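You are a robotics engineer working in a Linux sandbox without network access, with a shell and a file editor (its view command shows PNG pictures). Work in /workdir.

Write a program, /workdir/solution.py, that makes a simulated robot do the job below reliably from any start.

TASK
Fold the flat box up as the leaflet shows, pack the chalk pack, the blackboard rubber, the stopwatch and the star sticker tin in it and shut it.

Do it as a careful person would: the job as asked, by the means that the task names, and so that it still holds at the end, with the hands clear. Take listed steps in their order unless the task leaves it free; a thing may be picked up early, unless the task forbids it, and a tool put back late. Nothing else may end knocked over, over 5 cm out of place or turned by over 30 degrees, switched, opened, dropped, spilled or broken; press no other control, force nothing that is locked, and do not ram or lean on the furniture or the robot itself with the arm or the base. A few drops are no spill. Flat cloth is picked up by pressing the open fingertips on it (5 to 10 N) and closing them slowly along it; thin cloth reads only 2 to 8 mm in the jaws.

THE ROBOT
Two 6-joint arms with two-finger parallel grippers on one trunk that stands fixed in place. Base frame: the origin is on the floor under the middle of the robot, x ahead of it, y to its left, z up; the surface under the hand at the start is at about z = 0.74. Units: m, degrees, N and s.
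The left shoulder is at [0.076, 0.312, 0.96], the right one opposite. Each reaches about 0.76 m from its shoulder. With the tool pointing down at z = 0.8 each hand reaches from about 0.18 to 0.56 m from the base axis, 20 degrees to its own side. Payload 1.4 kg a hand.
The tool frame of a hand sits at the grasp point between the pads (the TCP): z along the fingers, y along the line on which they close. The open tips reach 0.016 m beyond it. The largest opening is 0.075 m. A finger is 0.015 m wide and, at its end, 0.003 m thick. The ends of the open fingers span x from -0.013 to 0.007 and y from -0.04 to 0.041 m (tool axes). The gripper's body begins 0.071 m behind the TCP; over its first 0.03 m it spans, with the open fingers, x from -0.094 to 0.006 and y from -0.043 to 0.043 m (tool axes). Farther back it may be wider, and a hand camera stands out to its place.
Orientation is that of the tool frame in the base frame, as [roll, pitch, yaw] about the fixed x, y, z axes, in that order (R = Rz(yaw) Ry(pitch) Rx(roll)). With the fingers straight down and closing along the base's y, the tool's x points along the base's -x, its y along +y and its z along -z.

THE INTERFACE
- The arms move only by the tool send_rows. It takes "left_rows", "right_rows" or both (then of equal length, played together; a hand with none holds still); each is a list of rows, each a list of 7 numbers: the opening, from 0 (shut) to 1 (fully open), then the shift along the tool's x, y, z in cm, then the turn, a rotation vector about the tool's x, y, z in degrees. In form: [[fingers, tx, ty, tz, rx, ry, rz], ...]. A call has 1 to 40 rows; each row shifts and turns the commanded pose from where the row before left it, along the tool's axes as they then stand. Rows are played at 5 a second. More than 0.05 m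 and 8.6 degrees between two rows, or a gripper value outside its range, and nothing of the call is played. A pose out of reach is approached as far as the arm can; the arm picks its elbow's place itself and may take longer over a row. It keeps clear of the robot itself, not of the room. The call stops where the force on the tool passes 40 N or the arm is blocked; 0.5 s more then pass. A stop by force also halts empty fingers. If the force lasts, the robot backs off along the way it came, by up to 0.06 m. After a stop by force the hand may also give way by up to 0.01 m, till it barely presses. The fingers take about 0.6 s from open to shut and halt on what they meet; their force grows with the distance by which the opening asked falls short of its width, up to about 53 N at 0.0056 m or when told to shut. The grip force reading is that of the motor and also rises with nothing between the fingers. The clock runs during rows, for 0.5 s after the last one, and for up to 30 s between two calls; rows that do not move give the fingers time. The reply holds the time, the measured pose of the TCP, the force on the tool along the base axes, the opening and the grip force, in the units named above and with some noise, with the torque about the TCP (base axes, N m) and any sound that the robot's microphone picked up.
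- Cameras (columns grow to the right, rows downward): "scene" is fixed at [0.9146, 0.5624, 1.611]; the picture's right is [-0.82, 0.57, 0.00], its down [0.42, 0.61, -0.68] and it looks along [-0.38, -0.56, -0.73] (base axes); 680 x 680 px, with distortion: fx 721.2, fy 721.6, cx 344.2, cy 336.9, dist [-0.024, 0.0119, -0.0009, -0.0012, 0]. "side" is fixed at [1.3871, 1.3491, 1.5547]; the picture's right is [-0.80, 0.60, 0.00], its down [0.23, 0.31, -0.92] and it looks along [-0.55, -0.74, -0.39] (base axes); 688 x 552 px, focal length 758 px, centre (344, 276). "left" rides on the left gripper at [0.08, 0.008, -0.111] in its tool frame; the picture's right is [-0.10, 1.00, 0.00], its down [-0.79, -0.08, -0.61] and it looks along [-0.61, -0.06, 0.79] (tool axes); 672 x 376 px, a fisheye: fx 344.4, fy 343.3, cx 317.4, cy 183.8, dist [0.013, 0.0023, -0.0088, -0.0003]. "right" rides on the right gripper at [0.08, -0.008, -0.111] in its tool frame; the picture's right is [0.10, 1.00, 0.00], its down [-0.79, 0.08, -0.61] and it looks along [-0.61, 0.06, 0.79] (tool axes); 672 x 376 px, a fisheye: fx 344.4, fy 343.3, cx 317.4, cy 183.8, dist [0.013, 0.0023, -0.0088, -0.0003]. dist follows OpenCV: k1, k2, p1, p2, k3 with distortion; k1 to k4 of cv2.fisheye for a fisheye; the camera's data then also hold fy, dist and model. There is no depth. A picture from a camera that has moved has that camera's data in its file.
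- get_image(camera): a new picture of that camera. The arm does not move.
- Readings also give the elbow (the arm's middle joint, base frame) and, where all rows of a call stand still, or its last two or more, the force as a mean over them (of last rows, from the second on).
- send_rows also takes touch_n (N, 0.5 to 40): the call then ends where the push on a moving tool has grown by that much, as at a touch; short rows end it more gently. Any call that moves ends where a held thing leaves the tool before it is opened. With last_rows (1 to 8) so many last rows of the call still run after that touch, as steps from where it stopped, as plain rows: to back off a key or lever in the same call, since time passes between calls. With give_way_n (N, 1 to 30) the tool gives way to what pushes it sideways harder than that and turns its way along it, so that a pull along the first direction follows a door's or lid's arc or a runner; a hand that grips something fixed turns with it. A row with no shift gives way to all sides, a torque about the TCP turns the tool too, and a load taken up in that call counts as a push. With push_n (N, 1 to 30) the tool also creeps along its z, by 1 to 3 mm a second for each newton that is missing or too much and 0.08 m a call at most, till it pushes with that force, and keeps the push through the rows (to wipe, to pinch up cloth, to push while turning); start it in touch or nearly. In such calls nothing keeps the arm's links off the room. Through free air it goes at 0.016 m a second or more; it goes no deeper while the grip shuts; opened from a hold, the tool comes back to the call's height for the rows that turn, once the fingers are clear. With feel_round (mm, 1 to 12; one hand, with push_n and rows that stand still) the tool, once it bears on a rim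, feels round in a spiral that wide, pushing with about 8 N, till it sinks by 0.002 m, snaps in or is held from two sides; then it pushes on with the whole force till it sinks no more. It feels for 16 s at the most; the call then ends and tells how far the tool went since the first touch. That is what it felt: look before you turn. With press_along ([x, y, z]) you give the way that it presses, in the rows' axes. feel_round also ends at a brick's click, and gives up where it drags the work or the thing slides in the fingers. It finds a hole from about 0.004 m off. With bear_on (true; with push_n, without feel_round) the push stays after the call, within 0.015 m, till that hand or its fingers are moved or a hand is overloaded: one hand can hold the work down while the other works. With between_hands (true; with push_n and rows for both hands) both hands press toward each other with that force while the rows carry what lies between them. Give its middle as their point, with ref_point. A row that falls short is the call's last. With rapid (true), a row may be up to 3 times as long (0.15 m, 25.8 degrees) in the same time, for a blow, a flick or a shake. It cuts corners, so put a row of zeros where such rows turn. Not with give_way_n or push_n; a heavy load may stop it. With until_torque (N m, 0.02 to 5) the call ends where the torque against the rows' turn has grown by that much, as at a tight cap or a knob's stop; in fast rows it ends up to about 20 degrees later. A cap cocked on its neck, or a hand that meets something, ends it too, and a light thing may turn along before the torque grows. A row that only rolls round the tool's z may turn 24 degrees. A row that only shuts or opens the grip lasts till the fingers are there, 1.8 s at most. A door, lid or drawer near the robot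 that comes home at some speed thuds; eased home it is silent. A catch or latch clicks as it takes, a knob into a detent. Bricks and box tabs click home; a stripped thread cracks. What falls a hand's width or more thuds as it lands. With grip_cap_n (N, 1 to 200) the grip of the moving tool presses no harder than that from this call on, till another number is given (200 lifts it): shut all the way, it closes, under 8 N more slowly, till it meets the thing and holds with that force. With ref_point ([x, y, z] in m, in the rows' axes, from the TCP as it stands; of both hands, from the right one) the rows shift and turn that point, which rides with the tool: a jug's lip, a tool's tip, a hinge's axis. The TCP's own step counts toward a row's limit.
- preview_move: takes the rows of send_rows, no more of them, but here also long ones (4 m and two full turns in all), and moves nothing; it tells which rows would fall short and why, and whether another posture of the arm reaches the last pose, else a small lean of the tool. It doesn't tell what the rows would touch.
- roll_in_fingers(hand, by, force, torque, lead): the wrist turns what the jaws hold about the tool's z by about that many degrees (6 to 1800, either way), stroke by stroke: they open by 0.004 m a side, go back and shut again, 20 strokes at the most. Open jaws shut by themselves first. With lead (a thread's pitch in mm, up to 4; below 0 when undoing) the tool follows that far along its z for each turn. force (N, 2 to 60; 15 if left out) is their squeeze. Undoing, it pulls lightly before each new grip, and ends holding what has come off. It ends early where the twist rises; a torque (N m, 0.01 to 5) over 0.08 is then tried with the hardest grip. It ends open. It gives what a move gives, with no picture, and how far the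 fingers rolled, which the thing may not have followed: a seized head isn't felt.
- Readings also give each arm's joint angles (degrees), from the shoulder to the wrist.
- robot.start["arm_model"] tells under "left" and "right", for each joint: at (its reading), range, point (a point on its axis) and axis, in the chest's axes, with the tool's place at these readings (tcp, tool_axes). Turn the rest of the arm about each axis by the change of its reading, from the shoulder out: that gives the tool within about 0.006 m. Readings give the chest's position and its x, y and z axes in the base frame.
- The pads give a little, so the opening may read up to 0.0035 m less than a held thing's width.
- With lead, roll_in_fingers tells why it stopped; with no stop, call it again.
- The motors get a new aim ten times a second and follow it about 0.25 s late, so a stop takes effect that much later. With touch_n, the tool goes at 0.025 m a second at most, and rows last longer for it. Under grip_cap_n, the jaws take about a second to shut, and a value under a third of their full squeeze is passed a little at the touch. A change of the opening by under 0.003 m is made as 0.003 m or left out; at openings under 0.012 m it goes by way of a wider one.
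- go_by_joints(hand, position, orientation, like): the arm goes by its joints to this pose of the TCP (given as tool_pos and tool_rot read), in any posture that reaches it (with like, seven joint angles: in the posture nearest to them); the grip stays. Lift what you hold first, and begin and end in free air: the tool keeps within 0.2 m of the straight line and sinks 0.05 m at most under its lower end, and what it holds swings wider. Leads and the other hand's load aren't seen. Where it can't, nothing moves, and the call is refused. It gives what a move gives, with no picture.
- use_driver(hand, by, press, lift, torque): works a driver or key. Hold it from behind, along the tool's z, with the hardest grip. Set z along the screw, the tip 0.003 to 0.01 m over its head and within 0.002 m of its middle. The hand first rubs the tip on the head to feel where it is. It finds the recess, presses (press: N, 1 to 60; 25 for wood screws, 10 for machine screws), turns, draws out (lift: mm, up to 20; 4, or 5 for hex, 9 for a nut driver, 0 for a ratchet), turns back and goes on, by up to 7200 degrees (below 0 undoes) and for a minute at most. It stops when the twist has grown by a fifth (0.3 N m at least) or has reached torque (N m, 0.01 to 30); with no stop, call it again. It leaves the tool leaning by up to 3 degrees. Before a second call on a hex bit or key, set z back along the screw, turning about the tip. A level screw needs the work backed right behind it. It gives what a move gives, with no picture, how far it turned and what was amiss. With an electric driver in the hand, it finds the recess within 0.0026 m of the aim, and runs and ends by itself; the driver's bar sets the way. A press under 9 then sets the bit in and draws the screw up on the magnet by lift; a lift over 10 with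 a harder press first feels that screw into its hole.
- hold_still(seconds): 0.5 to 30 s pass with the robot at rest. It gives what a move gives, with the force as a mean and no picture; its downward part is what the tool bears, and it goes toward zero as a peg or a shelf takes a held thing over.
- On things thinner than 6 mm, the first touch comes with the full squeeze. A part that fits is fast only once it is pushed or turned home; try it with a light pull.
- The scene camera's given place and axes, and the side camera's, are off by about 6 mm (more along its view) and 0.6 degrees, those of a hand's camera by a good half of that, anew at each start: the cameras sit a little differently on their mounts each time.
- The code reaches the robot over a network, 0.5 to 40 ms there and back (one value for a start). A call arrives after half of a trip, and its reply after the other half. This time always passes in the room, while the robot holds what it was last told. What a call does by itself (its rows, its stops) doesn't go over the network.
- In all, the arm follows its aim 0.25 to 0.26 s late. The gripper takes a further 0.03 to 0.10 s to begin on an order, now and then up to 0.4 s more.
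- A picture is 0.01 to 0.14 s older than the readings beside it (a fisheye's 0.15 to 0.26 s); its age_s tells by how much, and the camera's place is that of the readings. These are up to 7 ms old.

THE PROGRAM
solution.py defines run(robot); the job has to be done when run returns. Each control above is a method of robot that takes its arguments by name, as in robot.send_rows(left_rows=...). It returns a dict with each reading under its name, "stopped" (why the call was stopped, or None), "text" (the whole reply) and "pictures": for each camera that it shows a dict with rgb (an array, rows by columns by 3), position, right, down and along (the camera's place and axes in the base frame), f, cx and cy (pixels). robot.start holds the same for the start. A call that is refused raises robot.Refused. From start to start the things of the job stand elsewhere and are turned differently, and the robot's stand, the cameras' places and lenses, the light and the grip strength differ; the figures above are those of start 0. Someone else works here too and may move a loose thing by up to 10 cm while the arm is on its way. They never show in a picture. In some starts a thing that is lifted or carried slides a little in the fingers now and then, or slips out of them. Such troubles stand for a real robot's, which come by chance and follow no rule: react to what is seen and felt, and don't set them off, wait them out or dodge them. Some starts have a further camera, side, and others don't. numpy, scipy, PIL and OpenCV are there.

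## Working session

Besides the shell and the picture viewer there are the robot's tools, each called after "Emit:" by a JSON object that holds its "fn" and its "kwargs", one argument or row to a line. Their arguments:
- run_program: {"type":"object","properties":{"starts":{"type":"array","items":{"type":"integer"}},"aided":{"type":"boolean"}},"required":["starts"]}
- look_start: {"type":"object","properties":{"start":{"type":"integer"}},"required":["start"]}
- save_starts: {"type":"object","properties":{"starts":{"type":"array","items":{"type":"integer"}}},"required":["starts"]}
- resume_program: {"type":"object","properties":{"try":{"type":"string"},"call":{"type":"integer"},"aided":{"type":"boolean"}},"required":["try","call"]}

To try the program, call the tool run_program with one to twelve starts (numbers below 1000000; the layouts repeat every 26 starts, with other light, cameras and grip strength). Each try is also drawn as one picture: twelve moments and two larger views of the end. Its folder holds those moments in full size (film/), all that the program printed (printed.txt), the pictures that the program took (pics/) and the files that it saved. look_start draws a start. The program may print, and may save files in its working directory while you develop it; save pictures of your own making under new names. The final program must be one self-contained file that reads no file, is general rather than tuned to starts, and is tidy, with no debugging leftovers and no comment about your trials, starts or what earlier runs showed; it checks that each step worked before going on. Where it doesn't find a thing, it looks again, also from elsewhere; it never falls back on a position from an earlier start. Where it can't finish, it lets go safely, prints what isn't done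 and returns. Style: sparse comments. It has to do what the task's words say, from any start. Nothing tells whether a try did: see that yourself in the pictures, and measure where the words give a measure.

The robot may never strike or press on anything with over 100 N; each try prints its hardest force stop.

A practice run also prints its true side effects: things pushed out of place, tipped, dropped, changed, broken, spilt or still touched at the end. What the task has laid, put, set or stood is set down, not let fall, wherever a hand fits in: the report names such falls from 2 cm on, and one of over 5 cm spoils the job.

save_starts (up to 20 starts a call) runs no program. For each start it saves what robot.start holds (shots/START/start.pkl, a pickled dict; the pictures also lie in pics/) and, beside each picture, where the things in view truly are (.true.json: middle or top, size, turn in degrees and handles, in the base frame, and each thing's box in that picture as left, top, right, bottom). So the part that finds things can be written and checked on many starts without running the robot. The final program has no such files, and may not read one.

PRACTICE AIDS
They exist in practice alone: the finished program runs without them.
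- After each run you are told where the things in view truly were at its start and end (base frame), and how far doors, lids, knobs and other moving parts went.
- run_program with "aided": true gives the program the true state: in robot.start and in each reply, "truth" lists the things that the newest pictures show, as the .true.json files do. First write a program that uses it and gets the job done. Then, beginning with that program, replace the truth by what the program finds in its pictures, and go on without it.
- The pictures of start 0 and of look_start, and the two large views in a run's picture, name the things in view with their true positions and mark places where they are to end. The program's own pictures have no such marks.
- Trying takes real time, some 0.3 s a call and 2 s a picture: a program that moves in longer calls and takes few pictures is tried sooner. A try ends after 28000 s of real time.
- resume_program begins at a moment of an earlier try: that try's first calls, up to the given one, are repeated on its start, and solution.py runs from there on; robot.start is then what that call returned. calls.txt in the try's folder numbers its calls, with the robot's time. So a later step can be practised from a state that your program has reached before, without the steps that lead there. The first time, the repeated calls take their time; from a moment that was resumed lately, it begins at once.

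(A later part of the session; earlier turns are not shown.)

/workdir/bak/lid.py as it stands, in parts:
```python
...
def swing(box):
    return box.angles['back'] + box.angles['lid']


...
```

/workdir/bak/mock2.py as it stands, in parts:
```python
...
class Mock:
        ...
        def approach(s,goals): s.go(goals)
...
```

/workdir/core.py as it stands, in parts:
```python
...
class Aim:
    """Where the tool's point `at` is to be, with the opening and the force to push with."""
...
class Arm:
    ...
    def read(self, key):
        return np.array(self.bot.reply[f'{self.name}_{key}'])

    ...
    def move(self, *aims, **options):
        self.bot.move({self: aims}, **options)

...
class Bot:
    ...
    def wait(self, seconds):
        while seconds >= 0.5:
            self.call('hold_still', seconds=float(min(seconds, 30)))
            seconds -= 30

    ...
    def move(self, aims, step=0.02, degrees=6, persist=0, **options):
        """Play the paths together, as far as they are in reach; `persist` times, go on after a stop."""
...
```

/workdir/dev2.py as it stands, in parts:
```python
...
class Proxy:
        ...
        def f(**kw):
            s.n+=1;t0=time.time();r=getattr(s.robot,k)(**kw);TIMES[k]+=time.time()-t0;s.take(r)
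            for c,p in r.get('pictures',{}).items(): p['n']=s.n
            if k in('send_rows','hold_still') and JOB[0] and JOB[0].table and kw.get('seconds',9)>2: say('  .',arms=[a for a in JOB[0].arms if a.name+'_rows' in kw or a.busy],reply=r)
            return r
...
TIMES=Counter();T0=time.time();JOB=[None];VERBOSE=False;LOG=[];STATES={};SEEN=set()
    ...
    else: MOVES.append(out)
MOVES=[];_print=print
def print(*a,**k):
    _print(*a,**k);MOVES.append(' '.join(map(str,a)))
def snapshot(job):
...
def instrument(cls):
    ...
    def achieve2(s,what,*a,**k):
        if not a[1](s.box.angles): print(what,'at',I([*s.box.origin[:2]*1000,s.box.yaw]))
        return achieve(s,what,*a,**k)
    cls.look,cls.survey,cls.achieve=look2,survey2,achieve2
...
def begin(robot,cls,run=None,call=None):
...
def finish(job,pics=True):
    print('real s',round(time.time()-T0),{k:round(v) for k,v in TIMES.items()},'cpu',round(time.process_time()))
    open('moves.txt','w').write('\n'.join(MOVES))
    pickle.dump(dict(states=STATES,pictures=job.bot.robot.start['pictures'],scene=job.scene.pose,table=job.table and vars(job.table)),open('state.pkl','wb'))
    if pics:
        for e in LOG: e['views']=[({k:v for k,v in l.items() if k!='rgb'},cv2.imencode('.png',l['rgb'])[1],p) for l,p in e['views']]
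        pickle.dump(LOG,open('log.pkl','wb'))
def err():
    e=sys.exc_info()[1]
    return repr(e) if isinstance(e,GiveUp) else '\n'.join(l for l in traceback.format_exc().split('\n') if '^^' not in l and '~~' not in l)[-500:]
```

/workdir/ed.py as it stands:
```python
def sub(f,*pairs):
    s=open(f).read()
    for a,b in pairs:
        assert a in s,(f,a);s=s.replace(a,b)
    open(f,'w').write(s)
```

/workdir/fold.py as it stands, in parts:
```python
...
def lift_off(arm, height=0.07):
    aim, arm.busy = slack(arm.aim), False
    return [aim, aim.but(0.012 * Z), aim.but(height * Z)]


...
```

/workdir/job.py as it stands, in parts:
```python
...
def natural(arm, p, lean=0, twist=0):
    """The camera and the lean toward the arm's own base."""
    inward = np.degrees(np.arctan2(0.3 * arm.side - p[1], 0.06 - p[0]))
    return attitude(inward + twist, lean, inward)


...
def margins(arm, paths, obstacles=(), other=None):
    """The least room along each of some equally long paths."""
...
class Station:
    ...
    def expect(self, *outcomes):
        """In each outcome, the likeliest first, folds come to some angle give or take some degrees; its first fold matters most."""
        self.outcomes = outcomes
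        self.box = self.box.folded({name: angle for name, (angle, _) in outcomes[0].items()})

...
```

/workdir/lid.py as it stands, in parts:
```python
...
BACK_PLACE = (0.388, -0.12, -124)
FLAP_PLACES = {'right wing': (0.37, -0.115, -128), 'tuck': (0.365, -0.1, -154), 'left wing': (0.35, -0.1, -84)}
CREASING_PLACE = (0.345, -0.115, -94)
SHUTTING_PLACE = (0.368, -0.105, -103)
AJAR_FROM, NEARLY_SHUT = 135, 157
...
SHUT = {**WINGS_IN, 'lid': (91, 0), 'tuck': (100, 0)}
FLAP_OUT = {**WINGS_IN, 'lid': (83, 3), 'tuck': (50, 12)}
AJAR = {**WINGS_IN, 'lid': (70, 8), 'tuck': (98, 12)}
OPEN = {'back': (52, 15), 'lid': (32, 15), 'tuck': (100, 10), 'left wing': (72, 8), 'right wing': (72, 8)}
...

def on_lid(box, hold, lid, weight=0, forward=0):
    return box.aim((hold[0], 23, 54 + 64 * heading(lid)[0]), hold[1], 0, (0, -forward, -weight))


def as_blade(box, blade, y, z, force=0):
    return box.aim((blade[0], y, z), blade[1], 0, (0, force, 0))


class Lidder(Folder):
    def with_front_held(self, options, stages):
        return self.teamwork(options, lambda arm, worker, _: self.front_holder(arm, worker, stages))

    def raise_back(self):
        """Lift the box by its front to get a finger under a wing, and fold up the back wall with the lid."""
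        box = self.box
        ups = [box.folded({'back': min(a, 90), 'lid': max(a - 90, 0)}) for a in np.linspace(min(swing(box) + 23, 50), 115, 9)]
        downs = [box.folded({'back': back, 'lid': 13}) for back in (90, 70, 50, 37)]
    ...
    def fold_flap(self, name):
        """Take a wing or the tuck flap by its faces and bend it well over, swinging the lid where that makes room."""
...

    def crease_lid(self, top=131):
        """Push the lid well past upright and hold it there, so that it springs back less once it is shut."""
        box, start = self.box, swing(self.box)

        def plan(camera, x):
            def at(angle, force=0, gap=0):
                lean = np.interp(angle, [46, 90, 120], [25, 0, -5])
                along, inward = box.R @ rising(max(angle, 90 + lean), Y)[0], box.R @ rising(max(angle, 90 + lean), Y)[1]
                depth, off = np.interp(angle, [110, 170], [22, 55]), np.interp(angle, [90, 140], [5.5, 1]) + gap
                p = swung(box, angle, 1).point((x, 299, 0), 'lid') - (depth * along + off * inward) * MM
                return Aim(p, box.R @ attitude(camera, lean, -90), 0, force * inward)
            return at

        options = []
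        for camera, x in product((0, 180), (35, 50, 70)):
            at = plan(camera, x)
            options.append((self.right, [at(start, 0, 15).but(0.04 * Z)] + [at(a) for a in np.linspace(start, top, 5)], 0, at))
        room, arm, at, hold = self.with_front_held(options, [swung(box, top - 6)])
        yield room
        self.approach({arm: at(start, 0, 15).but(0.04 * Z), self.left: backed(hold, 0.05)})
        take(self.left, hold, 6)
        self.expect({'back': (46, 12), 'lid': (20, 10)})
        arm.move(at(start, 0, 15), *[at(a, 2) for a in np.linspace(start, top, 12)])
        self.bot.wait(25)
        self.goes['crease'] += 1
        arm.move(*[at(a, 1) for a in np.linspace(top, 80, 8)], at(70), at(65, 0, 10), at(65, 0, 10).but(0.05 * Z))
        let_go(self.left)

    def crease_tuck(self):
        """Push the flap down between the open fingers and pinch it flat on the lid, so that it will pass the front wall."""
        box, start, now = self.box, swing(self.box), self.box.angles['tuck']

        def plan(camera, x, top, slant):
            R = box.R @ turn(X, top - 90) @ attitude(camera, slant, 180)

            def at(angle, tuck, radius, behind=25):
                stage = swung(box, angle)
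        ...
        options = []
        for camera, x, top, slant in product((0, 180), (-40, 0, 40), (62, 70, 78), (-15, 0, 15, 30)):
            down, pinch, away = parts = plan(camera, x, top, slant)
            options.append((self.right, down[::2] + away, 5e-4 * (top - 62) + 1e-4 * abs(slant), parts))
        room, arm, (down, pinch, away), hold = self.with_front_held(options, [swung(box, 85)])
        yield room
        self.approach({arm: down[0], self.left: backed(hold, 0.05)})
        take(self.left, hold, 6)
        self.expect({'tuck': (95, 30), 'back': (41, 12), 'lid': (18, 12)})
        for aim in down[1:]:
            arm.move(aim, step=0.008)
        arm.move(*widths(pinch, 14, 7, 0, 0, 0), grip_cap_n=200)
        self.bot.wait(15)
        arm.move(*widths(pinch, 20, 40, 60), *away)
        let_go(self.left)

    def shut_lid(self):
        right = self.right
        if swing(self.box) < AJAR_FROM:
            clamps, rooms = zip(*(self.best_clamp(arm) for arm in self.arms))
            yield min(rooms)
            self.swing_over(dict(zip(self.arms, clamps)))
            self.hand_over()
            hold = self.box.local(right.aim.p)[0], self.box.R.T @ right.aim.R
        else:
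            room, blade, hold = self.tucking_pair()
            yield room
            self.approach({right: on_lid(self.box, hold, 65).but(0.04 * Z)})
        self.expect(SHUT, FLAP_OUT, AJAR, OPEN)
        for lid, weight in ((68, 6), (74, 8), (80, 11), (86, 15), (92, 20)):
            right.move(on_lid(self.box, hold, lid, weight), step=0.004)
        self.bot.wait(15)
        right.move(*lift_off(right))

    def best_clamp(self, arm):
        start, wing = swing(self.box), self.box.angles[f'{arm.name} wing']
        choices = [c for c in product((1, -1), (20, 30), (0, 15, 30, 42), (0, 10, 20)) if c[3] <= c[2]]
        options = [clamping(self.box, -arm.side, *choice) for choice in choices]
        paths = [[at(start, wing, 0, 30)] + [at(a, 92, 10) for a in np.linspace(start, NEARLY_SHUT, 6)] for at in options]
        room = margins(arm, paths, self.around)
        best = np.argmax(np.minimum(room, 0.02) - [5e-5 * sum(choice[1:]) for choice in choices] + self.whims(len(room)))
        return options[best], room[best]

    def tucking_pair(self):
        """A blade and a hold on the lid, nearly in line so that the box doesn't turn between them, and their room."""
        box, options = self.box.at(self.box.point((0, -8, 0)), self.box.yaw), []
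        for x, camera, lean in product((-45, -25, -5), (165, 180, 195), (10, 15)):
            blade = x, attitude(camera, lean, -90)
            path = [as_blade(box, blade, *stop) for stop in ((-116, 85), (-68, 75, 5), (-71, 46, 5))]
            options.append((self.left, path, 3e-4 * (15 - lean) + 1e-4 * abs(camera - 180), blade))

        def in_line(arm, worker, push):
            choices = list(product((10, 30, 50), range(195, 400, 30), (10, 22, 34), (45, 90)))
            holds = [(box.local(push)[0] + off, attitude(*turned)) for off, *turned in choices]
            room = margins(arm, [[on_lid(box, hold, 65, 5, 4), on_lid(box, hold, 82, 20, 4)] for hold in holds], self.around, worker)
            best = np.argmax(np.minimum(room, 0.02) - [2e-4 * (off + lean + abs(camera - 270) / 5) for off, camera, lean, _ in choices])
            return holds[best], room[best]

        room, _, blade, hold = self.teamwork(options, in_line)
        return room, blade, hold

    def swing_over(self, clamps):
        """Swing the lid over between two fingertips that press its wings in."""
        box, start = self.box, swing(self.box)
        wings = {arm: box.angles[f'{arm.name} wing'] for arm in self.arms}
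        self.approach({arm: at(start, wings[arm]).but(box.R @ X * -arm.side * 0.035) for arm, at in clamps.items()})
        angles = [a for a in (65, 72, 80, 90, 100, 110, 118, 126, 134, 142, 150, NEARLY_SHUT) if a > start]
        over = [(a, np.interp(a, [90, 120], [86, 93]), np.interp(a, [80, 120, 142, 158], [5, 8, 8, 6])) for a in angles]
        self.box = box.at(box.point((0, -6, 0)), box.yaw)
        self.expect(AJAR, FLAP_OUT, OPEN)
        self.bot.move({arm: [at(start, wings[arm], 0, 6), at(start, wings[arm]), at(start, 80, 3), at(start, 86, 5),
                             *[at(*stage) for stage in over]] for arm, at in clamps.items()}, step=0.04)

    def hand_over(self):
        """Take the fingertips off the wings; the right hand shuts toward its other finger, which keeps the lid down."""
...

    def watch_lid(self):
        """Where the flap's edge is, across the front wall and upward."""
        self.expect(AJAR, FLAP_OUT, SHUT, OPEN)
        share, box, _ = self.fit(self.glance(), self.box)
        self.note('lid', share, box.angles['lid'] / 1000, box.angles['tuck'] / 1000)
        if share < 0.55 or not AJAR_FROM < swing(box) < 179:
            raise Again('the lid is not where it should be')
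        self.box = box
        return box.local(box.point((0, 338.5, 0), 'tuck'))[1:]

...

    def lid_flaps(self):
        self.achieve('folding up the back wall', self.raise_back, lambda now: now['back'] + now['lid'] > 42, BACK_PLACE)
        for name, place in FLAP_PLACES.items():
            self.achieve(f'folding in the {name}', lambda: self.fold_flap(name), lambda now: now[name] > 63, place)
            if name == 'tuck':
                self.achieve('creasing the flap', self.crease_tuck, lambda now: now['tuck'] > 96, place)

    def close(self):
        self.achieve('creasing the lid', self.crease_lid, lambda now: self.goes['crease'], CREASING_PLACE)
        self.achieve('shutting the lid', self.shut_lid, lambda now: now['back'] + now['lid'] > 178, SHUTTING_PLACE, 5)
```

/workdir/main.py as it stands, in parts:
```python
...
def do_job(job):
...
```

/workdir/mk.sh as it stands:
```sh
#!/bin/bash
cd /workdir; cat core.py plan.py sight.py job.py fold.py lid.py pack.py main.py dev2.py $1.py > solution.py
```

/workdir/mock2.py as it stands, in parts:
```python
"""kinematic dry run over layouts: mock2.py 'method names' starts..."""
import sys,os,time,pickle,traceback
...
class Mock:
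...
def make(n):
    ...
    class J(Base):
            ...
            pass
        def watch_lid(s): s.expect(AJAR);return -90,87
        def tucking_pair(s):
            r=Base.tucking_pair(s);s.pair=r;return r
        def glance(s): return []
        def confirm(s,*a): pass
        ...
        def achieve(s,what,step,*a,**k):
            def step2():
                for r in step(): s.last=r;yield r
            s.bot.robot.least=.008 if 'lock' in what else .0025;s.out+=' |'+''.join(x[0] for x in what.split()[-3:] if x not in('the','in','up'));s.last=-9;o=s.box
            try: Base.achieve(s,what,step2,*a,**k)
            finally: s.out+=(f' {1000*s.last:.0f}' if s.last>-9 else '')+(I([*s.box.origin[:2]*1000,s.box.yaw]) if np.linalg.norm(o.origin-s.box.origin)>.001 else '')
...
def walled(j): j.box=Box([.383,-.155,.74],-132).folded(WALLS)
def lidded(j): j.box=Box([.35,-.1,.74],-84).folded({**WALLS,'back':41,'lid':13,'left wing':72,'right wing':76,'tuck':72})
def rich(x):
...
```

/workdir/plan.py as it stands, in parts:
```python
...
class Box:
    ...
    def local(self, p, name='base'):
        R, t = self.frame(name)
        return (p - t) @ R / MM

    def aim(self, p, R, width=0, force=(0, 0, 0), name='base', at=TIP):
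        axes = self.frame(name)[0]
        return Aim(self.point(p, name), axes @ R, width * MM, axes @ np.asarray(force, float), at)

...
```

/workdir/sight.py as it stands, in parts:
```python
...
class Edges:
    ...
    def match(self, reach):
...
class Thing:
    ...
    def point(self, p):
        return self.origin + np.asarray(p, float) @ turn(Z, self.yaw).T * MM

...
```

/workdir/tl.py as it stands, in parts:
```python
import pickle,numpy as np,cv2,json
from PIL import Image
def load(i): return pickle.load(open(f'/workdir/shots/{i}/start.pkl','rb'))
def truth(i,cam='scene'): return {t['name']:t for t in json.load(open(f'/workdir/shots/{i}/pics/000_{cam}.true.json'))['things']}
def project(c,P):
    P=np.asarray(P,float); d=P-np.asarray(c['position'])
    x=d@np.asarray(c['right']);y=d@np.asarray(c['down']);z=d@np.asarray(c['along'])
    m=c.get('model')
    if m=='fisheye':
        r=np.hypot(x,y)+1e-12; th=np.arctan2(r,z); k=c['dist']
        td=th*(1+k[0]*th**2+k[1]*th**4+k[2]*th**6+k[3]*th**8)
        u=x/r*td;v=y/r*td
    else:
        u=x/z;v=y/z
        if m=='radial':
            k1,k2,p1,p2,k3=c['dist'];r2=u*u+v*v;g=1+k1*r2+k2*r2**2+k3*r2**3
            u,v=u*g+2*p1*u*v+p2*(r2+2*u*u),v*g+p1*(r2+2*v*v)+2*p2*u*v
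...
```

Emit:
{"fn": "resume_program", "kwargs": {
  "try": "074_start14",
  "call": 949,
  "aided": true
}}

```text
start 14: the program ran to its end; ended at 1463 s after 108 calls; force stops 0; side effects: none; picture: runs/081_start14/film.png
truly, at the start (base frame, m): flat box middle [0.364, -0.112, 0.741], turned -132.0 degrees; chalk pack middle [0.488, 0.113, 0.754], turned 51.0 degrees; flat box inside top [0.366, -0.113, 0.743], turned -132.0 degrees; blackboard rubber middle [0.558, 0.051, 0.754], turned 44.0 degrees; stopwatch middle [0.563, 0.197, 0.753], turned 58.0 degrees; star sticker tin middle [0.633, 0.132, 0.753], turned 33.0 degrees; flat box front wall middle [0.282, -0.038, 0.741], turned to -0.0 degrees (shut 90.0, open 0.0); flat box right side middle [0.28, -0.206, 0.741], turned to 0.0 degrees (shut 90.0, open 0.0); flat box wall top middle [0.261, -0.019, 0.741], turned to -0.0 degrees (shut 90.0, open 0.0); flat box left front ear middle [0.365, 0.057, 0.741], turned to -0.0 degrees (shut 90.0, open 0.0); flat box right front ear middle [0.196, -0.131, 0.741], turned to -0.0 degrees (shut 90.0, open 0.0); flat box inner wall middle [0.241, -0.001, 0.741], turned to -0.0 degrees (shut 90.0, open 0.0); flat box back wall middle [0.447, -0.187, 0.741], turned to -0.0 degrees (shut 90.0, open 0.0); flat box left side middle [0.449, -0.018, 0.741], turned to 0.0 degrees (shut 90.0, open 0.0); flat box right back ear middle [0.362, -0.28, 0.741], turned to 0.0 degrees (shut 90.0, open 0.0); desk things tray middle [0.558, 0.119, 0.746], turned 48.0 degrees
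truly, at the end (base frame, m): flat box middle [0.368, -0.108, 0.741], turned -105.0 degrees; chalk pack middle [0.354, -0.061, 0.753], turned -105.0 degrees; flat box inside top [0.369, -0.109, 0.743], turned -105.0 degrees; blackboard rubber middle [0.408, -0.095, 0.753], turned 76.0 degrees; stopwatch middle [0.33, -0.146, 0.752], turned -24.0 degrees; star sticker tin middle [0.389, -0.171, 0.752], turned -20.0 degrees; flat box right lid wing middle [0.345, -0.203, 0.773], turned to 88.0 degrees (shut 90.0, open 0.0); flat box lid middle [0.374, -0.11, 0.792], turned to 90.9 degrees (shut 90.0, open 0.0); flat box right side middle [0.341, -0.206, 0.766], turned to 90.4 degrees (shut 90.0, open 0.0); flat box left lid wing middle [0.396, -0.015, 0.773], turned to 88.0 degrees (shut 90.0, open 0.0); flat box left side middle [0.394, -0.01, 0.766], turned to 90.3 degrees (shut 90.0, open 0.0); flat box back wall middle [0.452, -0.131, 0.766], turned to 88.4 degrees (shut 90.0, open 0.0); flat box wall top middle [0.287, -0.086, 0.791], turned to 83.4 degrees (shut 90.0, open 0.0); flat box lid flap middle [0.3, -0.09, 0.773], turned to 103.3 degrees (shut 90.0, open 0.0); flat box inner wall middle [0.291, -0.087, 0.767], turned to 95.7 degrees (shut 90.0, open 0.0); flat box front wall middle [0.284, -0.085, 0.766], turned to 89.5 degrees (shut 90.0, open 0.0)
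truly, parts that move: flat box front wall turns from 90 (shut) to 0 (open) degrees: -0 at the start, -0 to 90.1 on the way, 89.5 at the end; flat box right side turns from 90 (shut) to 0 (open) degrees: 0 at the start, 0 to 90.4 on the way, 90.4 at the end; flat box wall top turns from 90 (shut) to 0 (open) degrees: -0 at the start, -0 to 83.8 on the way, 83.4 at the end; flat box left front ear turns from 90 (shut) to 0 (open) degrees: -0 at the start, -0 to 89.6 on the way, 89.6 at the end; flat box right front ear turns from 90 (shut) to 0 (open) degrees: -0 at the start, -0 to -0 on the way, -0 at the end; flat box inner wall turns from 90 (shut) to 0 (open) degrees: -0 at the start, -0 to 97.1 on the way, 95.7 at the end; flat box back wall turns from 90 (shut) to 0 (open) degrees: -0 at the start, -0 to 90.5 on the way, 88.4 at the end; flat box left side turns from 90 (shut) to 0 (open) degrees: 0 at the start, 0 to 90.3 on the way, 90.3 at the end
creasing the flap at (355,-120,272)
  look v3 s0.76 #970 t1352 d(2,5)+0 Ls=95/90
  look v3 s0.75 #1004 t1396 d(0,5)+0 B=48/41? lid=17/20 tk=106/104 Lw=74/70
shutting the lid at (363,-95,207)
  look v3 s0.81 #1023 t1416 d(4,3)-0 Lw=74/70
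  look v3 s0.53 #1057 t1463 d(3,5)+0 B=90/88 lid=91/91 tk=100/103 Lw=87/88 Rw=88/88
real s 264 {'preview_move': 9, 'send_rows': 149, 'hold_still': 80, 'get_image': 16} cpu 11
```

```bash
cd /workdir; cp lid.py bak/lid_081.py; cat > /tmp/e.py <<'EOF'
from ed import sub
s=open('lid.py').read()
def cut(s,a,b): 
    i=s.index(a);j=s.index(b,i);return s[:i]+s[j:]
s=cut(s,'    def crease_lid','    def crease_tuck')
s=cut(s,'def as_blade','class Lidder')
s=cut(s,'    def watch_lid','    def lid_flaps')
s=cut(s,'    def tucking_pair','    def swing_over')
s=cut(s,'    def shut_lid','    def best_clamp')
s=cut(s,'def on_lid','class Lidder')
s=s[:s.index('    def lid_flaps')]
s=s.replace('    def best_clamp','''    def shut_lid(self):
        """Swing the lid over unless it is ajar already, and press it home."""
        right = self.right
        if swing(self.box) < AJAR_FROM:
            clamps, rooms = zip(*(self.best_clamp(arm) for arm in self.arms))
            yield min(rooms)
            self.swing_over(dict(zip(self.arms, clamps)))
            self.hand_over()
            x, y, _ = self.box.local(right.aim.p)
            R = right.aim.R
        else:
            x, y = 0, 0
            turns = [natural(right, self.box.origin, lean, twist) for lean, twist in product((0, 12, 24), (0, -50, 50))]
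            room = margins(right, [[Aim(self.box.point((x, y, z)), R) for z in (50, 130)] for R in turns], self.around)
            R = turns[np.argmax(np.minimum(room, 0.01))]
            yield room.max()
            self.approach({right: Aim(self.box.point((x, y, 130)), R)})
        self.expect(SHUT, FLAP_OUT, AJAR, OPEN)
        for lid, weight in ((68, 6), (74, 8), (80, 11), (86, 15), (92, 20)):
            height = 54 + (86.5 - y) / np.tan(np.radians(lid))
            right.move(Aim(self.box.point((x, y, height)), R, 0, -weight * Z), step=0.004)
        self.bot.wait(15)
        right.move(*lift_off(right))

    def best_clamp''')
s+='''    def lid_flaps(self):
        self.achieve('folding up the back wall', self.raise_back, lambda now: now['back'] + now['lid'] > 42, BACK_PLACE)
        for name, place in FLAP_PLACES.items():
            self.achieve(f'folding in the {name}', lambda: self.fold_flap(name), lambda now: now[name] > 63, place)
            if name == 'tuck':
                self.achieve('creasing the tuck', self.crease_tuck, lambda now: now['tuck'] > 97, place)

    def close(self):
        self.achieve('shutting the lid', self.shut_lid, lambda now: now['back'] + now['lid'] > 176 and now['tuck'] > 80,
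                     SHUTTING_PLACE, 5)
'''
s=s.replace("CREASING_PLACE = (0.345, -0.115, -94)\n","")
open('lid.py','w').write(s)
sub('mock2.py',("""        def watch_lid(s): s.expect(AJAR);return -90,87
        def tucking_pair(s):
            r=Base.tucking_pair(s);s.pair=r;return r
""",""),("'back':41,'lid':13,'left wing':72,'right wing':76,'tuck':72","'back':41,'lid':18,'left wing':72,'right wing':76,'tuck':103"))
sub('lid.py',("self.expect({'tuck': (95, 30)","self.expect({'tuck': (100, 30)"))
EOF
python /tmp/e.py; cat pack.py main.py x4.py
```

```text
# ---------------------------------------------------------------- the things to pack


def is_green(rgb):
    return (rgb[..., 1] > 1.2 * rgb[..., 0]) & (rgb[..., 1] > rgb[..., 2]) & (rgb[..., 1] > 30)


def is_red(rgb):
    return ((rgb[..., 0] > 1.7 * rgb[..., 1]) | (rgb[..., 0] > 2.4 * rgb[..., 2] + 15)) & (rgb[..., 0] > 45)


def is_tan(rgb):
    return (rgb[..., 0] > 1.25 * rgb[..., 2]) & (rgb[..., 0] > 45) & ~is_red(rgb)


def is_white(rgb):
    return (rgb.min(-1) > 0.84 * rgb.max(-1)) & (rgb.max(-1) > 130)


def against_others(is_own):
    def colour(view):
        return np.where(is_own(view.soft), 1.0, -1.0 * np.any([test(view.soft) for test in (is_blue, is_green, is_red, is_tan)], 0))
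    return colour


ITEMS = {
    'star sticker tin': Thing((50, 50, 19), against_others(is_red), is_round=True),
    'stopwatch': Thing((50, 50, 18), against_others(is_white), is_round=True, colour_from=17),
    'blackboard rubber': Thing((90, 42, 21), against_others(is_tan), colour_from=5),
    'chalk pack': Thing((88, 48, 20), against_others(is_green)),
}
SLOTS = dict(zip(ITEMS, [(55, 35), (54, -27), (-37, 36), (-37, -28)]))
PACKING_PLACE = (0.34, -0.105, -88)
TRAY_FLOOR = 0.004
LEANS = np.array([-20, -10, 0, 10, 19, 28, 36, 44])
LIFT, STAND_OFF = 0.066 * Z, 0.068
PAD = np.array([-0.003, 0, 0.0075])


def crown_of(watch, views):
    """The stopwatch's hand points at its crown, which the fingers have to spare."""
    angles = np.arange(0, 360, 6)
    points = watch.origin + 0.018 * Z + np.array([heading(a) for a in angles])[:, None] * np.arange(7, 19)[:, None] * MM
    dials = [sample(view.rgb[..., 1], view.project(points)).mean(1) for view in views]
    return angles[sum(np.nan_to_num(dial / np.median(dial)) for dial in dials).argmin()]


def riding(thing, old, new):
    turned = new.yaw - old.yaw
    return thing.at(new.origin + turn(Z, turned) @ (thing.origin - old.origin), thing.yaw + turned)


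def grasps(arm, thing, twists, play, obstacles):
    """For each lean, the grip across the thing that leaves most room, and that room."""
    cameras = [thing.yaw + twist + flip for twist in twists for flip in (0, 180)]
    aims = [Aim(thing.origin + (12.5 + 0.08 * abs(lean)) * MM * Z, attitude(camera, lean, camera), (thing.size[1] + play) * MM, at=PAD)
            for lean in LEANS for camera in cameras]
    room = margins(arm, [[aim, aim.but(LIFT), backed(aim, STAND_OFF * (play > 10))] for aim in aims], obstacles).reshape(len(LEANS), -1)
    return [aims[i * len(cameras) + k] for i, k in enumerate(room.argmax(1))], room.max(1)


def rim_grips(tray):
    grips = []
    for side, along, flip, lean in product(range(4), range(-80, 81, 40), (90, -90), (-15, 0, 15, 30, 42)):
        spot = turn(Z, 90 * side) @ [tray.size[side % 2] / 2 - 2, along, TRAY_FLOOR / MM]
        camera = tray.yaw + 90 * side + flip
        grips.append(Aim(tray.point(spot), attitude(camera, lean, camera), 0.026, at=TIP + X * np.interp(lean, [-9, 9], [-0.007, 0.007])))
    return grips


class Packer(Lidder):
    def __init__(self, robot):
        super().__init__(robot)
        self.loose, self.packed, self.tray_home = {}, {}, None

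    def floor_under(self, p):
        if (np.abs(self.box.local(p)[:2]) < [100, 85]).all():
            return TABLE + 0.003
        return TABLE + TRAY_FLOOR * (self.tray.distance(p * [1, 1, 0] + (TABLE + 0.006) * Z) == 0)

    def spot(self, name, views, near, radius, least=0.43):
        """The item as the views show it, if they do."""
        thing, score = ITEMS[name].at(near.origin * [1, 1, 0] + (TABLE + TRAY_FLOOR) * Z, near.yaw).found(views, radius)
        self.note(name, score)
        if score > least:
            return thing.at([*thing.origin[:2], self.floor_under(thing.origin)], crown_of(thing, views) if name == 'stopwatch' else thing.yaw)

    def take_stock(self, wanted):
        """Find the tray and what is still to be packed; look from elsewhere till the wanted item is among it."""
        self.stand_aside(self.tray.outline())
        view = self.scene_view()
        self.tray = self.tray.found([view], 0.12, 40)[0]
        self.loose = {name: thing for name in ITEMS if name not in self.packed for thing in [self.spot(name, [view], self.tray, 0.3)] if thing}
        for attempt in range(6 * bool(wanted)):
            if wanted in self.loose:
                return
            arm, near = self.arms[attempt % 2], (self.tray, self.box)[attempt // 2 % 2]
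            with suppress(Again):
                for aim in self.viewpoints(arm, self.tray.at(near.origin, near.yaw).outline())[:1]:
                    self.go({arm: aim})
                    thing = self.spot(wanted, [self.hand_view(arm)], near, 0.2)
                    self.loose.update({wanted: thing} if thing else {})
        if wanted and wanted not in self.loose:
            raise GiveUp(f'finding the {wanted}')

    def slot(self, name):
        return ITEMS[name].at(self.box.point((*SLOTS[name], 3)), self.box.yaw)

    def puts(self, arm, name):
        twists = range(0, 180, 20) if ITEMS[name].is_round else [0]
        return grasps(arm, self.slot(name), twists, 7, [Grown(thing, -0.008) for thing in [self.box, *self.packed.values()]])

    def picks(self, arm, name, loose):
        twists = range(-40, 41, 20) if name == 'stopwatch' else range(0, 180, 20) if ITEMS[name].is_round else [0]
        others = [thing for other, thing in {**loose, **self.packed}.items() if other != name]
        return grasps(arm, loose[name], twists, 20, [self.table] + [Grown(thing, -0.008) for thing in [self.box, *others]])

    def transfer(self, name, loose, puts):
        """The best way to take the item to its slot: its room, the arm, the grip and the put."""
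        options = []
        for arm, (ends, end_room) in puts.items():
            starts, room = self.picks(arm, name, loose)
            room = np.minimum(room, end_room)
            i = np.argmax(np.minimum(room, 0.02) - 2e-4 * np.abs(LEANS))
            options.append((room[i], arm, starts[i], ends[i]))
        return max(options, key=lambda option: option[0])

    def tray_path(self, goal):
        """The best way to slide the tray to the goal by its rim: its room, the arm and the path."""
        stages = [between(self.tray, goal, t) for t in np.linspace(0, 1, 5)]
        grips, options = rim_grips(self.tray), []
        for arm in self.arms:
            ends = np.array([[inverse(arm.side, aim.tcp, aim.R)[1] for aim in (grip, carried(grip, self.tray, goal))] for grip in grips])
            own = [grips[i] for i in np.argsort(-ends.min(1))[:30]]
            paths = [[carried(grip, self.tray, stage) for stage in stages] for grip in own]
            room = margins(arm, [path + [path[0].but(0.04 * Z), path[-1].but(0.04 * Z)] for path in paths], [self.box, self.table])
            room = np.min([room] + [Sweep(arm, own).gap_from(thing) + 0.006 for thing in self.loose.values()], 0)
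            i = np.argmax(np.minimum(room, 0.02) - [2e-4 * lean_of(grip) for grip in own])
            options.append((room[i], arm, paths[i]))
        return max(options, key=lambda option: option[0])

    def tray_fits(self, goal):
        outlines = np.array([between(self.tray, goal, t).outline() for t in (0, 0.25, 0.5, 0.75, 1)])
        gaps = self.box.distance(outlines).min(1)
        return (self.table.support(goal.origin) > 0.075 and self.table.distance(outlines[-1]).min() > 0.01
                and outlines[..., 0].min() > 0.18 and gaps[-1] > 0.025 and gaps.min() > min(gaps[0] - 0.004, 0.015))

    def handier_tray(self, wanted):
        """A place for the tray from which the wanted item, and as many others as may be, can be packed."""
        names = sorted(self.loose, key=lambda name: name != wanted)
        puts = {name: {arm: self.puts(arm, name) for arm in self.arms} for name in names}
        puts = {name: {arm: put for arm, put in own.items() if put[1].max() > 0} for name, own in puts.items()}
        moves = self.chance.uniform(-1, 1, (3000, 3)) * [0.25, 0.25, 90]
        effort = np.linalg.norm(moves / [0.25, 0.25, 110], axis=1)
        best, tried = (-np.inf, None), 0
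        for i in np.argsort(effort):
            goal = self.tray.at(self.tray.origin + [*moves[i, :2], 0], self.tray.yaw + moves[i, 2])
            loose = {name: riding(thing, self.tray, goal) for name, thing in self.loose.items()}
            nearness = min(max(np.hypot(*(thing.origin - [0.06, 0.3 * arm.side, 0])[:2]) for thing in loose.values()) for arm in self.arms)
            if best[0] > 0.014 * len(names) - 0.01 * effort[i] or tried > 120:
                break
            if nearness < 0.61 and self.tray_fits(goal):
                tried += 1
                rooms = np.array([self.transfer(name, loose, puts[name])[0] if puts[name] else -1 for name in names])
                score = np.clip(rooms, -0.004, 0.014).sum() + 3 * min(rooms[0] - 0.006, 0) - 0.01 * effort[i]
                if score > best[0]:
                    best = max(best, (score + 3 * min(self.tray_path(goal)[0] - 0.008, 0), goal), key=lambda b: b[0])
        return best[1]

    def slide_tray(self, goal):
        room, arm, path = self.tray_path(goal)
        self.note('tray', room, *(goal.origin - self.tray.origin)[:2], (goal.yaw - self.tray.yaw) / 1000)
        self.go({arm: path[0].but(0.04 * Z)}, *self.loose.values())
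        before, self.tray = self.tray, self.tray.found([self.scene_view(), self.hand_view(arm)], 0.12, 40)[0]
        if np.linalg.norm(before.outline() - self.tray.outline(), axis=1).max() > 0.012 or room < -0.008:
            raise Again('the tray is not to be had this way')
        self.tray_home = self.tray_home or self.tray
        grip = carried(path[0], before, self.tray).but(force=-3 * Z)
        arm.move(slack(grip).but(0.02 * Z))
        take(arm, grip)
        path = [carried(grip.but(width=0), self.tray, between(self.tray, goal, t)) for t in np.linspace(0, 1, 9)]
        self.tray = goal
        arm.follow(*path, path[-1], path[-1], step=0.012, degrees=4, most=6)
        arm.relax()
        arm.aim = arm.aim.but(p=arm.tip(arm.aim.at))
        let_go(arm, 24, 0.05)

    def holds(self, arm, name):
        return arm.width > 0.7 * ITEMS[name].size[1] * MM

    def pick_up(self, arm, name, pick):
        """Check with the hand's camera that the item is still there, and close gently on it."""
        before, thing = self.loose[name], self.spot(name, [self.hand_view(arm)], self.loose[name], 0.12, 0.3)
        turned = 0 if before.is_round or not thing else wrap(thing.yaw - before.yaw, 180)
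        if not thing or np.linalg.norm(thing.origin - before.origin) > 0.025 or abs(turned) > 15:
            raise Again(f'the {name} has moved')
        pick = carried(pick, before, thing.at(thing.origin, before.yaw + turned))
        arm.move(backed(pick, 0.045))
        arm.move(pick, pick, step=0.012)
        pick = pick.but(width=0)
        arm.move(*[pick] * 8, grip_cap_n=12)
        if not self.holds(arm, name):
            raise Again('the fingers are empty')
        arm.load = (thing.outline() - pick.tcp) @ pick.R
        return pick

    def carry_low(self, arm, goal, others):
        """Keep the load just clear of the walls and over the table, in case it slips."""
        start, line = arm.aim, joint_line(arm, arm.aim, goal)
        shares, aside = np.linspace(0, 1, len(line)), unit(np.cross(goal.p - start.p, Z))
        other = Sweep(self.other(arm), [self.other(arm).aim])
        for up, out, late in product((0, 0.025, 0.06, 0.1), (0, 0.03, -0.03, 0.07, -0.07, 0.11, -0.11), (1, 2, 0.6)):
            path = [goal.but(p=start.p + (goal.p - start.p) * t + (up * Z + out * aside) * np.sin(np.pi * t ** late), R=aim.R)
                    for t, aim in zip(shares, line)]
            room = margins(arm, [[aim] for aim in path], [self.box, *self.around, *others], other)
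            if room.min() > min(0.012, room[0] - 0.003, room[-1] - 0.003):
                return arm.move(*path, step=0.03)
        self.go({arm: goal}, *others)

    def set_down(self, arm, put):
        held = put.but(width=0)
        arm.move(held.but(0.015 * Z), step=0.015)
        arm.move(held, held.but(force=-2 * Z), step=0.006)
        width = arm.width / MM
        arm.load = arm.load[:0]
        arm.move(*widths(held, width - 2, width + 4, *[width + 9] * 3), put.but(0.025 * Z, width=(width + 9) * MM), step=0.012)
        arm.move(arm.aim.but(p=put.p + LIFT), grip_cap_n=200)
        return width

    def pack_item(self, name):
        puts = {arm: self.puts(arm, name) for arm in self.arms}
        yield np.sort(puts[self.left if self.tray.origin[1] > -0.1 else self.right][1])[-3]
        self.take_stock(name)
        room, arm, pick, put = self.transfer(name, self.loose, puts)
        if room < 0.005 and self.floor_under(self.loose[name].origin) == TABLE + TRAY_FLOOR and self.goes['tray'] < 4:
            self.goes['tray'] += 1
            goal = self.handier_tray(name)
            if goal:
                return self.slide_tray(goal)
        if room < -0.008:
            raise Again(f'no room to take the {name}')
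        self.note(name, room, lean_of(pick) / 1000)
        others = [self.loose[other] for other in self.loose if other != name]
        self.go({arm: backed(pick, STAND_OFF), self.other(arm): parking(self.other(arm))[0]}, *self.loose.values())
        pick = self.pick_up(arm, name, pick)
        try:
            arm.move(pick.but(0.02 * Z), pick.but(LIFT), step=0.012)
            self.carry_low(arm, put.but(LIFT, width=0), others)
            self.confirm({arm: arm.aim}, *others)
            if self.set_down(arm, put) > 0.7 * ITEMS[name].size[1]:
                self.packed[name] = self.slot(name)
        except Again:
            if len(arm.load) and self.holds(arm, name):
                arm.move(arm.aim.but(p=[*arm.aim.p[:2], max(arm.aim.p[2], pick.p[2] + LIFT[2])]), persist=1)
                self.carry_low(arm, pick.but(LIFT), others)
                self.set_down(arm, pick)
            raise
        finally:
            arm.load = arm.load[:0]

    def return_tray(self):
        for _ in range(5 * bool(self.tray_home)):
            try:
                self.take_stock(None)
                home = self.tray_home
                if np.linalg.norm(home.origin - self.tray.origin) < 0.02 and abs(wrap(home.yaw - self.tray.yaw)) < 10:
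                    self.tray_home = None
                    break
                goals = [between(self.tray, home, t) for t in (1, 0.8, 0.6, 0.4)]
                self.slide_tray(next((goal for goal in goals if self.tray_path(goal)[0] > -0.002), home))
            except Again as reason:
                self.note(reason)
                self.free_hands()

    def pack(self):
        for name in ITEMS:
            self.achieve(f'packing the {name}', lambda: self.pack_item(name), lambda _: name in self.packed, PACKING_PLACE, 7)
        self.return_tray()

    def withdraw(self):
        with suppress(GiveUp, Again):
            self.free_hands()
            self.return_tray()
        with suppress(Again):
            self.go({arm: parking(arm)[0] for arm in self.arms})


# ---------------------------------------------------------------- the job


def do_job(job):
    stages = {'finding the flat box': job.survey, 'folding its walls': job.walls, 'folding its lid': job.lid_flaps,
              'packing it': job.pack, 'shutting it': job.close}
    for i, stage in enumerate(stages.values()):
        try:
            stage()
        except (GiveUp, Again, job.bot.robot.Refused) as reason:
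            print(f'Stuck at: {reason}. Not done: {", ".join(list(stages)[i:])}.')
            break
    else:
        print('The box is folded, packed and shut.')
    job.withdraw()
    if job.tray_home:
        print('Not done: putting the tray back.')


def run(robot):
    do_job(Packer(robot))
def run(robot):
    job=begin(robot,Packer)
    try: do_job(job)
    except Exception: print(err())
    finally: finish(job)
```

```bash
cd /workdir && cat > /tmp/e.py <<'EOF'
from ed import sub
sub('dev2.py',("    _print(*a,**k);MOVES.append(' '.join(map(str,a)))","""    line=' '.join(map(str,a));MOVES.append(line)
    if not QUIET or re.match('Stuck|The box|Not done|real|.*Error',line,re.S): _print(line)"""),
("MOVES=[];_print=print","MOVES=[];_print=print;QUIET=False;SUM=[]"),
("        return achieve(s,what,*a,**k)","""        SUM.append(' '+''.join(x[0] for x in what.split()[-3:] if x not in('the','in','up'))+':')
        try: return achieve(s,what,*a,**k)
        finally: SUM.append('!'*(s.goes['setback']-1))
    for nm in('carry','drag','slide_tray'): setattr(cls,nm,(lambda f,c:lambda s,g:(SUM.append(c),f(s,g))[1])(getattr(cls,nm),nm[0]))"""),
("    print('real s',round(time.time()-T0),{k:round(v) for k,v in TIMES.items()},'cpu',round(time.process_time()))","    print('real s',round(time.time()-T0),'cpu',round(time.process_time()),re.sub(r' \\w+:(?= |$)','',''.join(SUM)))"))
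EOF
python /tmp/e.py; cat > x4.py <<'EOF'
def run(robot):
    global QUIET
    job=begin(robot,Packer);QUIET=True
    try: do_job(job)
    except Exception: print(err())
    finally: finish(job)
EOF
export OMP_NUM_THREADS=1 OPENBLAS_NUM_THREADS=1; timeout 570 python mock2.py "walled(j);j.lid_flaps();j.pack();j.close()" 2>&1 | sed -E 's/ [stbc]\([-0-9,]*\)//g; s/\|[a-z]+ 2[0-9]//g' | cut -c1-260
```

```text
0: |bwc 17(388,-120,-124)  |tc 18(365,-100,-154)  |lwc 11(350,-100,-84) |sst 11 |ps 12 |br 12 |cp 11 (362,-104,-103) [362c 19e 11s]
1: |bwcc 6(358,-160,-139)  (355,-100,-157) |ct 16 |lwc 12(320,-90,-72) |sstc 12(310,-105,-88) |ps 14 |br 12 |cp 11 (304,-105,-88) [382c 60e 18s]
2: |bwc 17(388,-120,-124)  |tc 18(365,-100,-154)  |lwc 17(350,-100,-84) |sst 11 |ps 12 |br 12 |cp 11 (352,-114,-103) [364c 19e 12s]
3: |bwc 13(378,-120,-124)  |tc 14(365,-110,-154) |ct 19 |lwc 11(350,-100,-84) |sst 11 |ps 12 |br 12 |cp 11 (362,-104,-103) [308c 18e 8s]
4: |bwc 14(388,-110,-124)  |tc 18(365,-100,-154)  |lwc 17(350,-100,-84) |sst 11 |ps 12 |br 12 |cp 11 (362,-104,-103) [362c 19e 10s]
5: |bwc 18(398,-140,-127) |rw 18 |tc 9(365,-100,-151)  |lwc 7(330,-140,-81) |sstHIGH 7 |ps 12 |br 11 |cp 11 (332,-133,-106) [364c 33e 12s]
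6: |bwc 17(388,-120,-124)  |tc 18(365,-100,-154)  |lwc 14(340,-100,-84) |sst 12 |ps 12 |br 12 |cp 11 (362,-104,-103) [308c 19e 7s]
7: |bwc 17(388,-120,-124)  |tc 18(365,-100,-154)  |lwc 17(350,-100,-84) |sst 11 |ps 12 |br 12 |cp 11 (362,-104,-103) [362c 19e 11s]
8: |bwc 8(358,-100,-121)  |tc 18(365,-100,-154)  |lwc 11(350,-100,-84) |sst 11 |ps 12 |br 12 |cp 11 (362,-104,-103) [302c 18e 7s]
9: |bwc 17(388,-120,-124)  (395,-120,-151) |ct 18 |lwc 12(370,-150,-90) |sstcHIGH 4(390,-125,-70) |psc 8(380,-145,-88) |br 9 |cp 11 (382,-123,-106) [400c 91e 18s]
10: |bwc 17(388,-120,-124)  |tc 13(375,-130,-151)  |lwc 14(380,-130,-90) |sst 7 |psc 18(340,-125,-91) |br 11 |cp 11 (362,-104,-103) [318c 31e 9s]
11: |bwc 17(378,-130,-124) |rwc 15(360,-135,-128) |tc 14(365,-130,-157)  |lwc 7(350,-120,-96) |sst 7 |ps 12 |br 11 |cp 11 (344,-119,-96) [320c 33e 11s]
12: |bwc 17(388,-120,-124)  |tc 18(365,-100,-154)  |lwc 17(350,-100,-84) |sst 11 |ps 12 |br 12 |cp 11 (362,-104,-103) [362c 19e 11s]
13: |bwc 17(388,-120,-124)  |tc 18(365,-100,-154)  |lwc 17(350,-100,-84) |sst 11 |ps 12 |br 12 |cp 11 (362,-104,-103) [362c 19e 18s]
14: |bwc 17(388,-120,-124)  |tc 15(375,-110,-151)  |lwc 11(360,-120,-87) |sst 7 |ps 12 |brc 11(350,-115,-91) |cp 11 (344,-115,-91) [364c 19e 11s]
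15: (388,-110,-121) |rw 14 |tc 18(365,-100,-154)  |lwc 15(320,-80,-78) |sstHIGH 13 |psHIGH 14 |br 12 |cp 11 (362,-114,-103) [380c 22e 13s]
16: |bwc 14(388,-110,-124)  |tc 18(385,-100,-154)  |lwc 12(360,-100,-87) |sst 7 |ps 12 |br 11 |cp 11 (362,-104,-103) [308c 18e 8s]
17: |bwc 17(388,-120,-124)  |tc 16(385,-110,-154)  (370,-120,-84) |sst 7 |ps 12 |br 11 |cp 11 (362,-104,-103) [366c 19e 11s]
18: (408,-100,-124) (360,-115,-137) (375,-80,-157) |ct 17 |lwc 17(350,-100,-84) |sst 11 |ps 12 |br 12 |cp 11 (362,-104,-103) [328c 46e 12s]
19: |bwc 12(398,-130,-121) (420,-125,-128) (425,-140,-151) |ctc 10(435,-150,-157) |lwc 14(420,-120,-87) |sstcc 7(400,-115,-109) |psc 8(400,-145,-100) |br 7 |cp 11 |slc 9(382,-174,-103) [420c 128e 18s]
20: |bwc 10(388,-150,-136)  |tc 18(365,-100,-154)  |lwc 17(350,-100,-84) |sst 11 |ps 12 |br 12 |cp 11 (362,-104,-103) [362c 19e 13s]
21: |bwc 17(388,-120,-124)  |tc 18(365,-100,-154)  |lwc 17(350,-100,-84) |sst 11 |ps 12 |br 12 |cp 11 (362,-104,-103) [362c 19e 12s]
22: |bwc 15(378,-130,-124) |rw 11 |tc 12(375,-110,-154) |ct 17 |lwc 10(350,-110,-84) |sst 7 |ps 12 |br 11 |cp 11 (362,-114,-103) [306c 27e 8s]
23: |bwc 17(388,-120,-124)  |tc 18(365,-100,-154)  |lwc 11(350,-100,-84) |sst 11 |ps 12 |br 12 |cp 11 (362,-104,-103) [366c 19e 10s]
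24: |bwc 17(388,-120,-124)  |tc 15(375,-100,-154) |ct 19 |lwc 11(350,-100,-84) |sst 11 |ps 12 |br 12 |cp 11 (362,-104,-103) [304c 18e 7s]
25: |bwc 17(388,-120,-124)  |tc 18(365,-100,-154)  |lwc 6(330,-120,-81) |sst 7 |psc 15(330,-115,-91) |br 11 |cp 11 |slc 34(352,-113,-106) [378c 41e 13s]
```

```bash
cd /workdir && ./mk.sh x4 && python -c "import ast;ast.parse(open('solution.py').read())" && cp core.py plan.py sight.py job.py fold.py lid.py pack.py bak/
```

```text
(no output)
```

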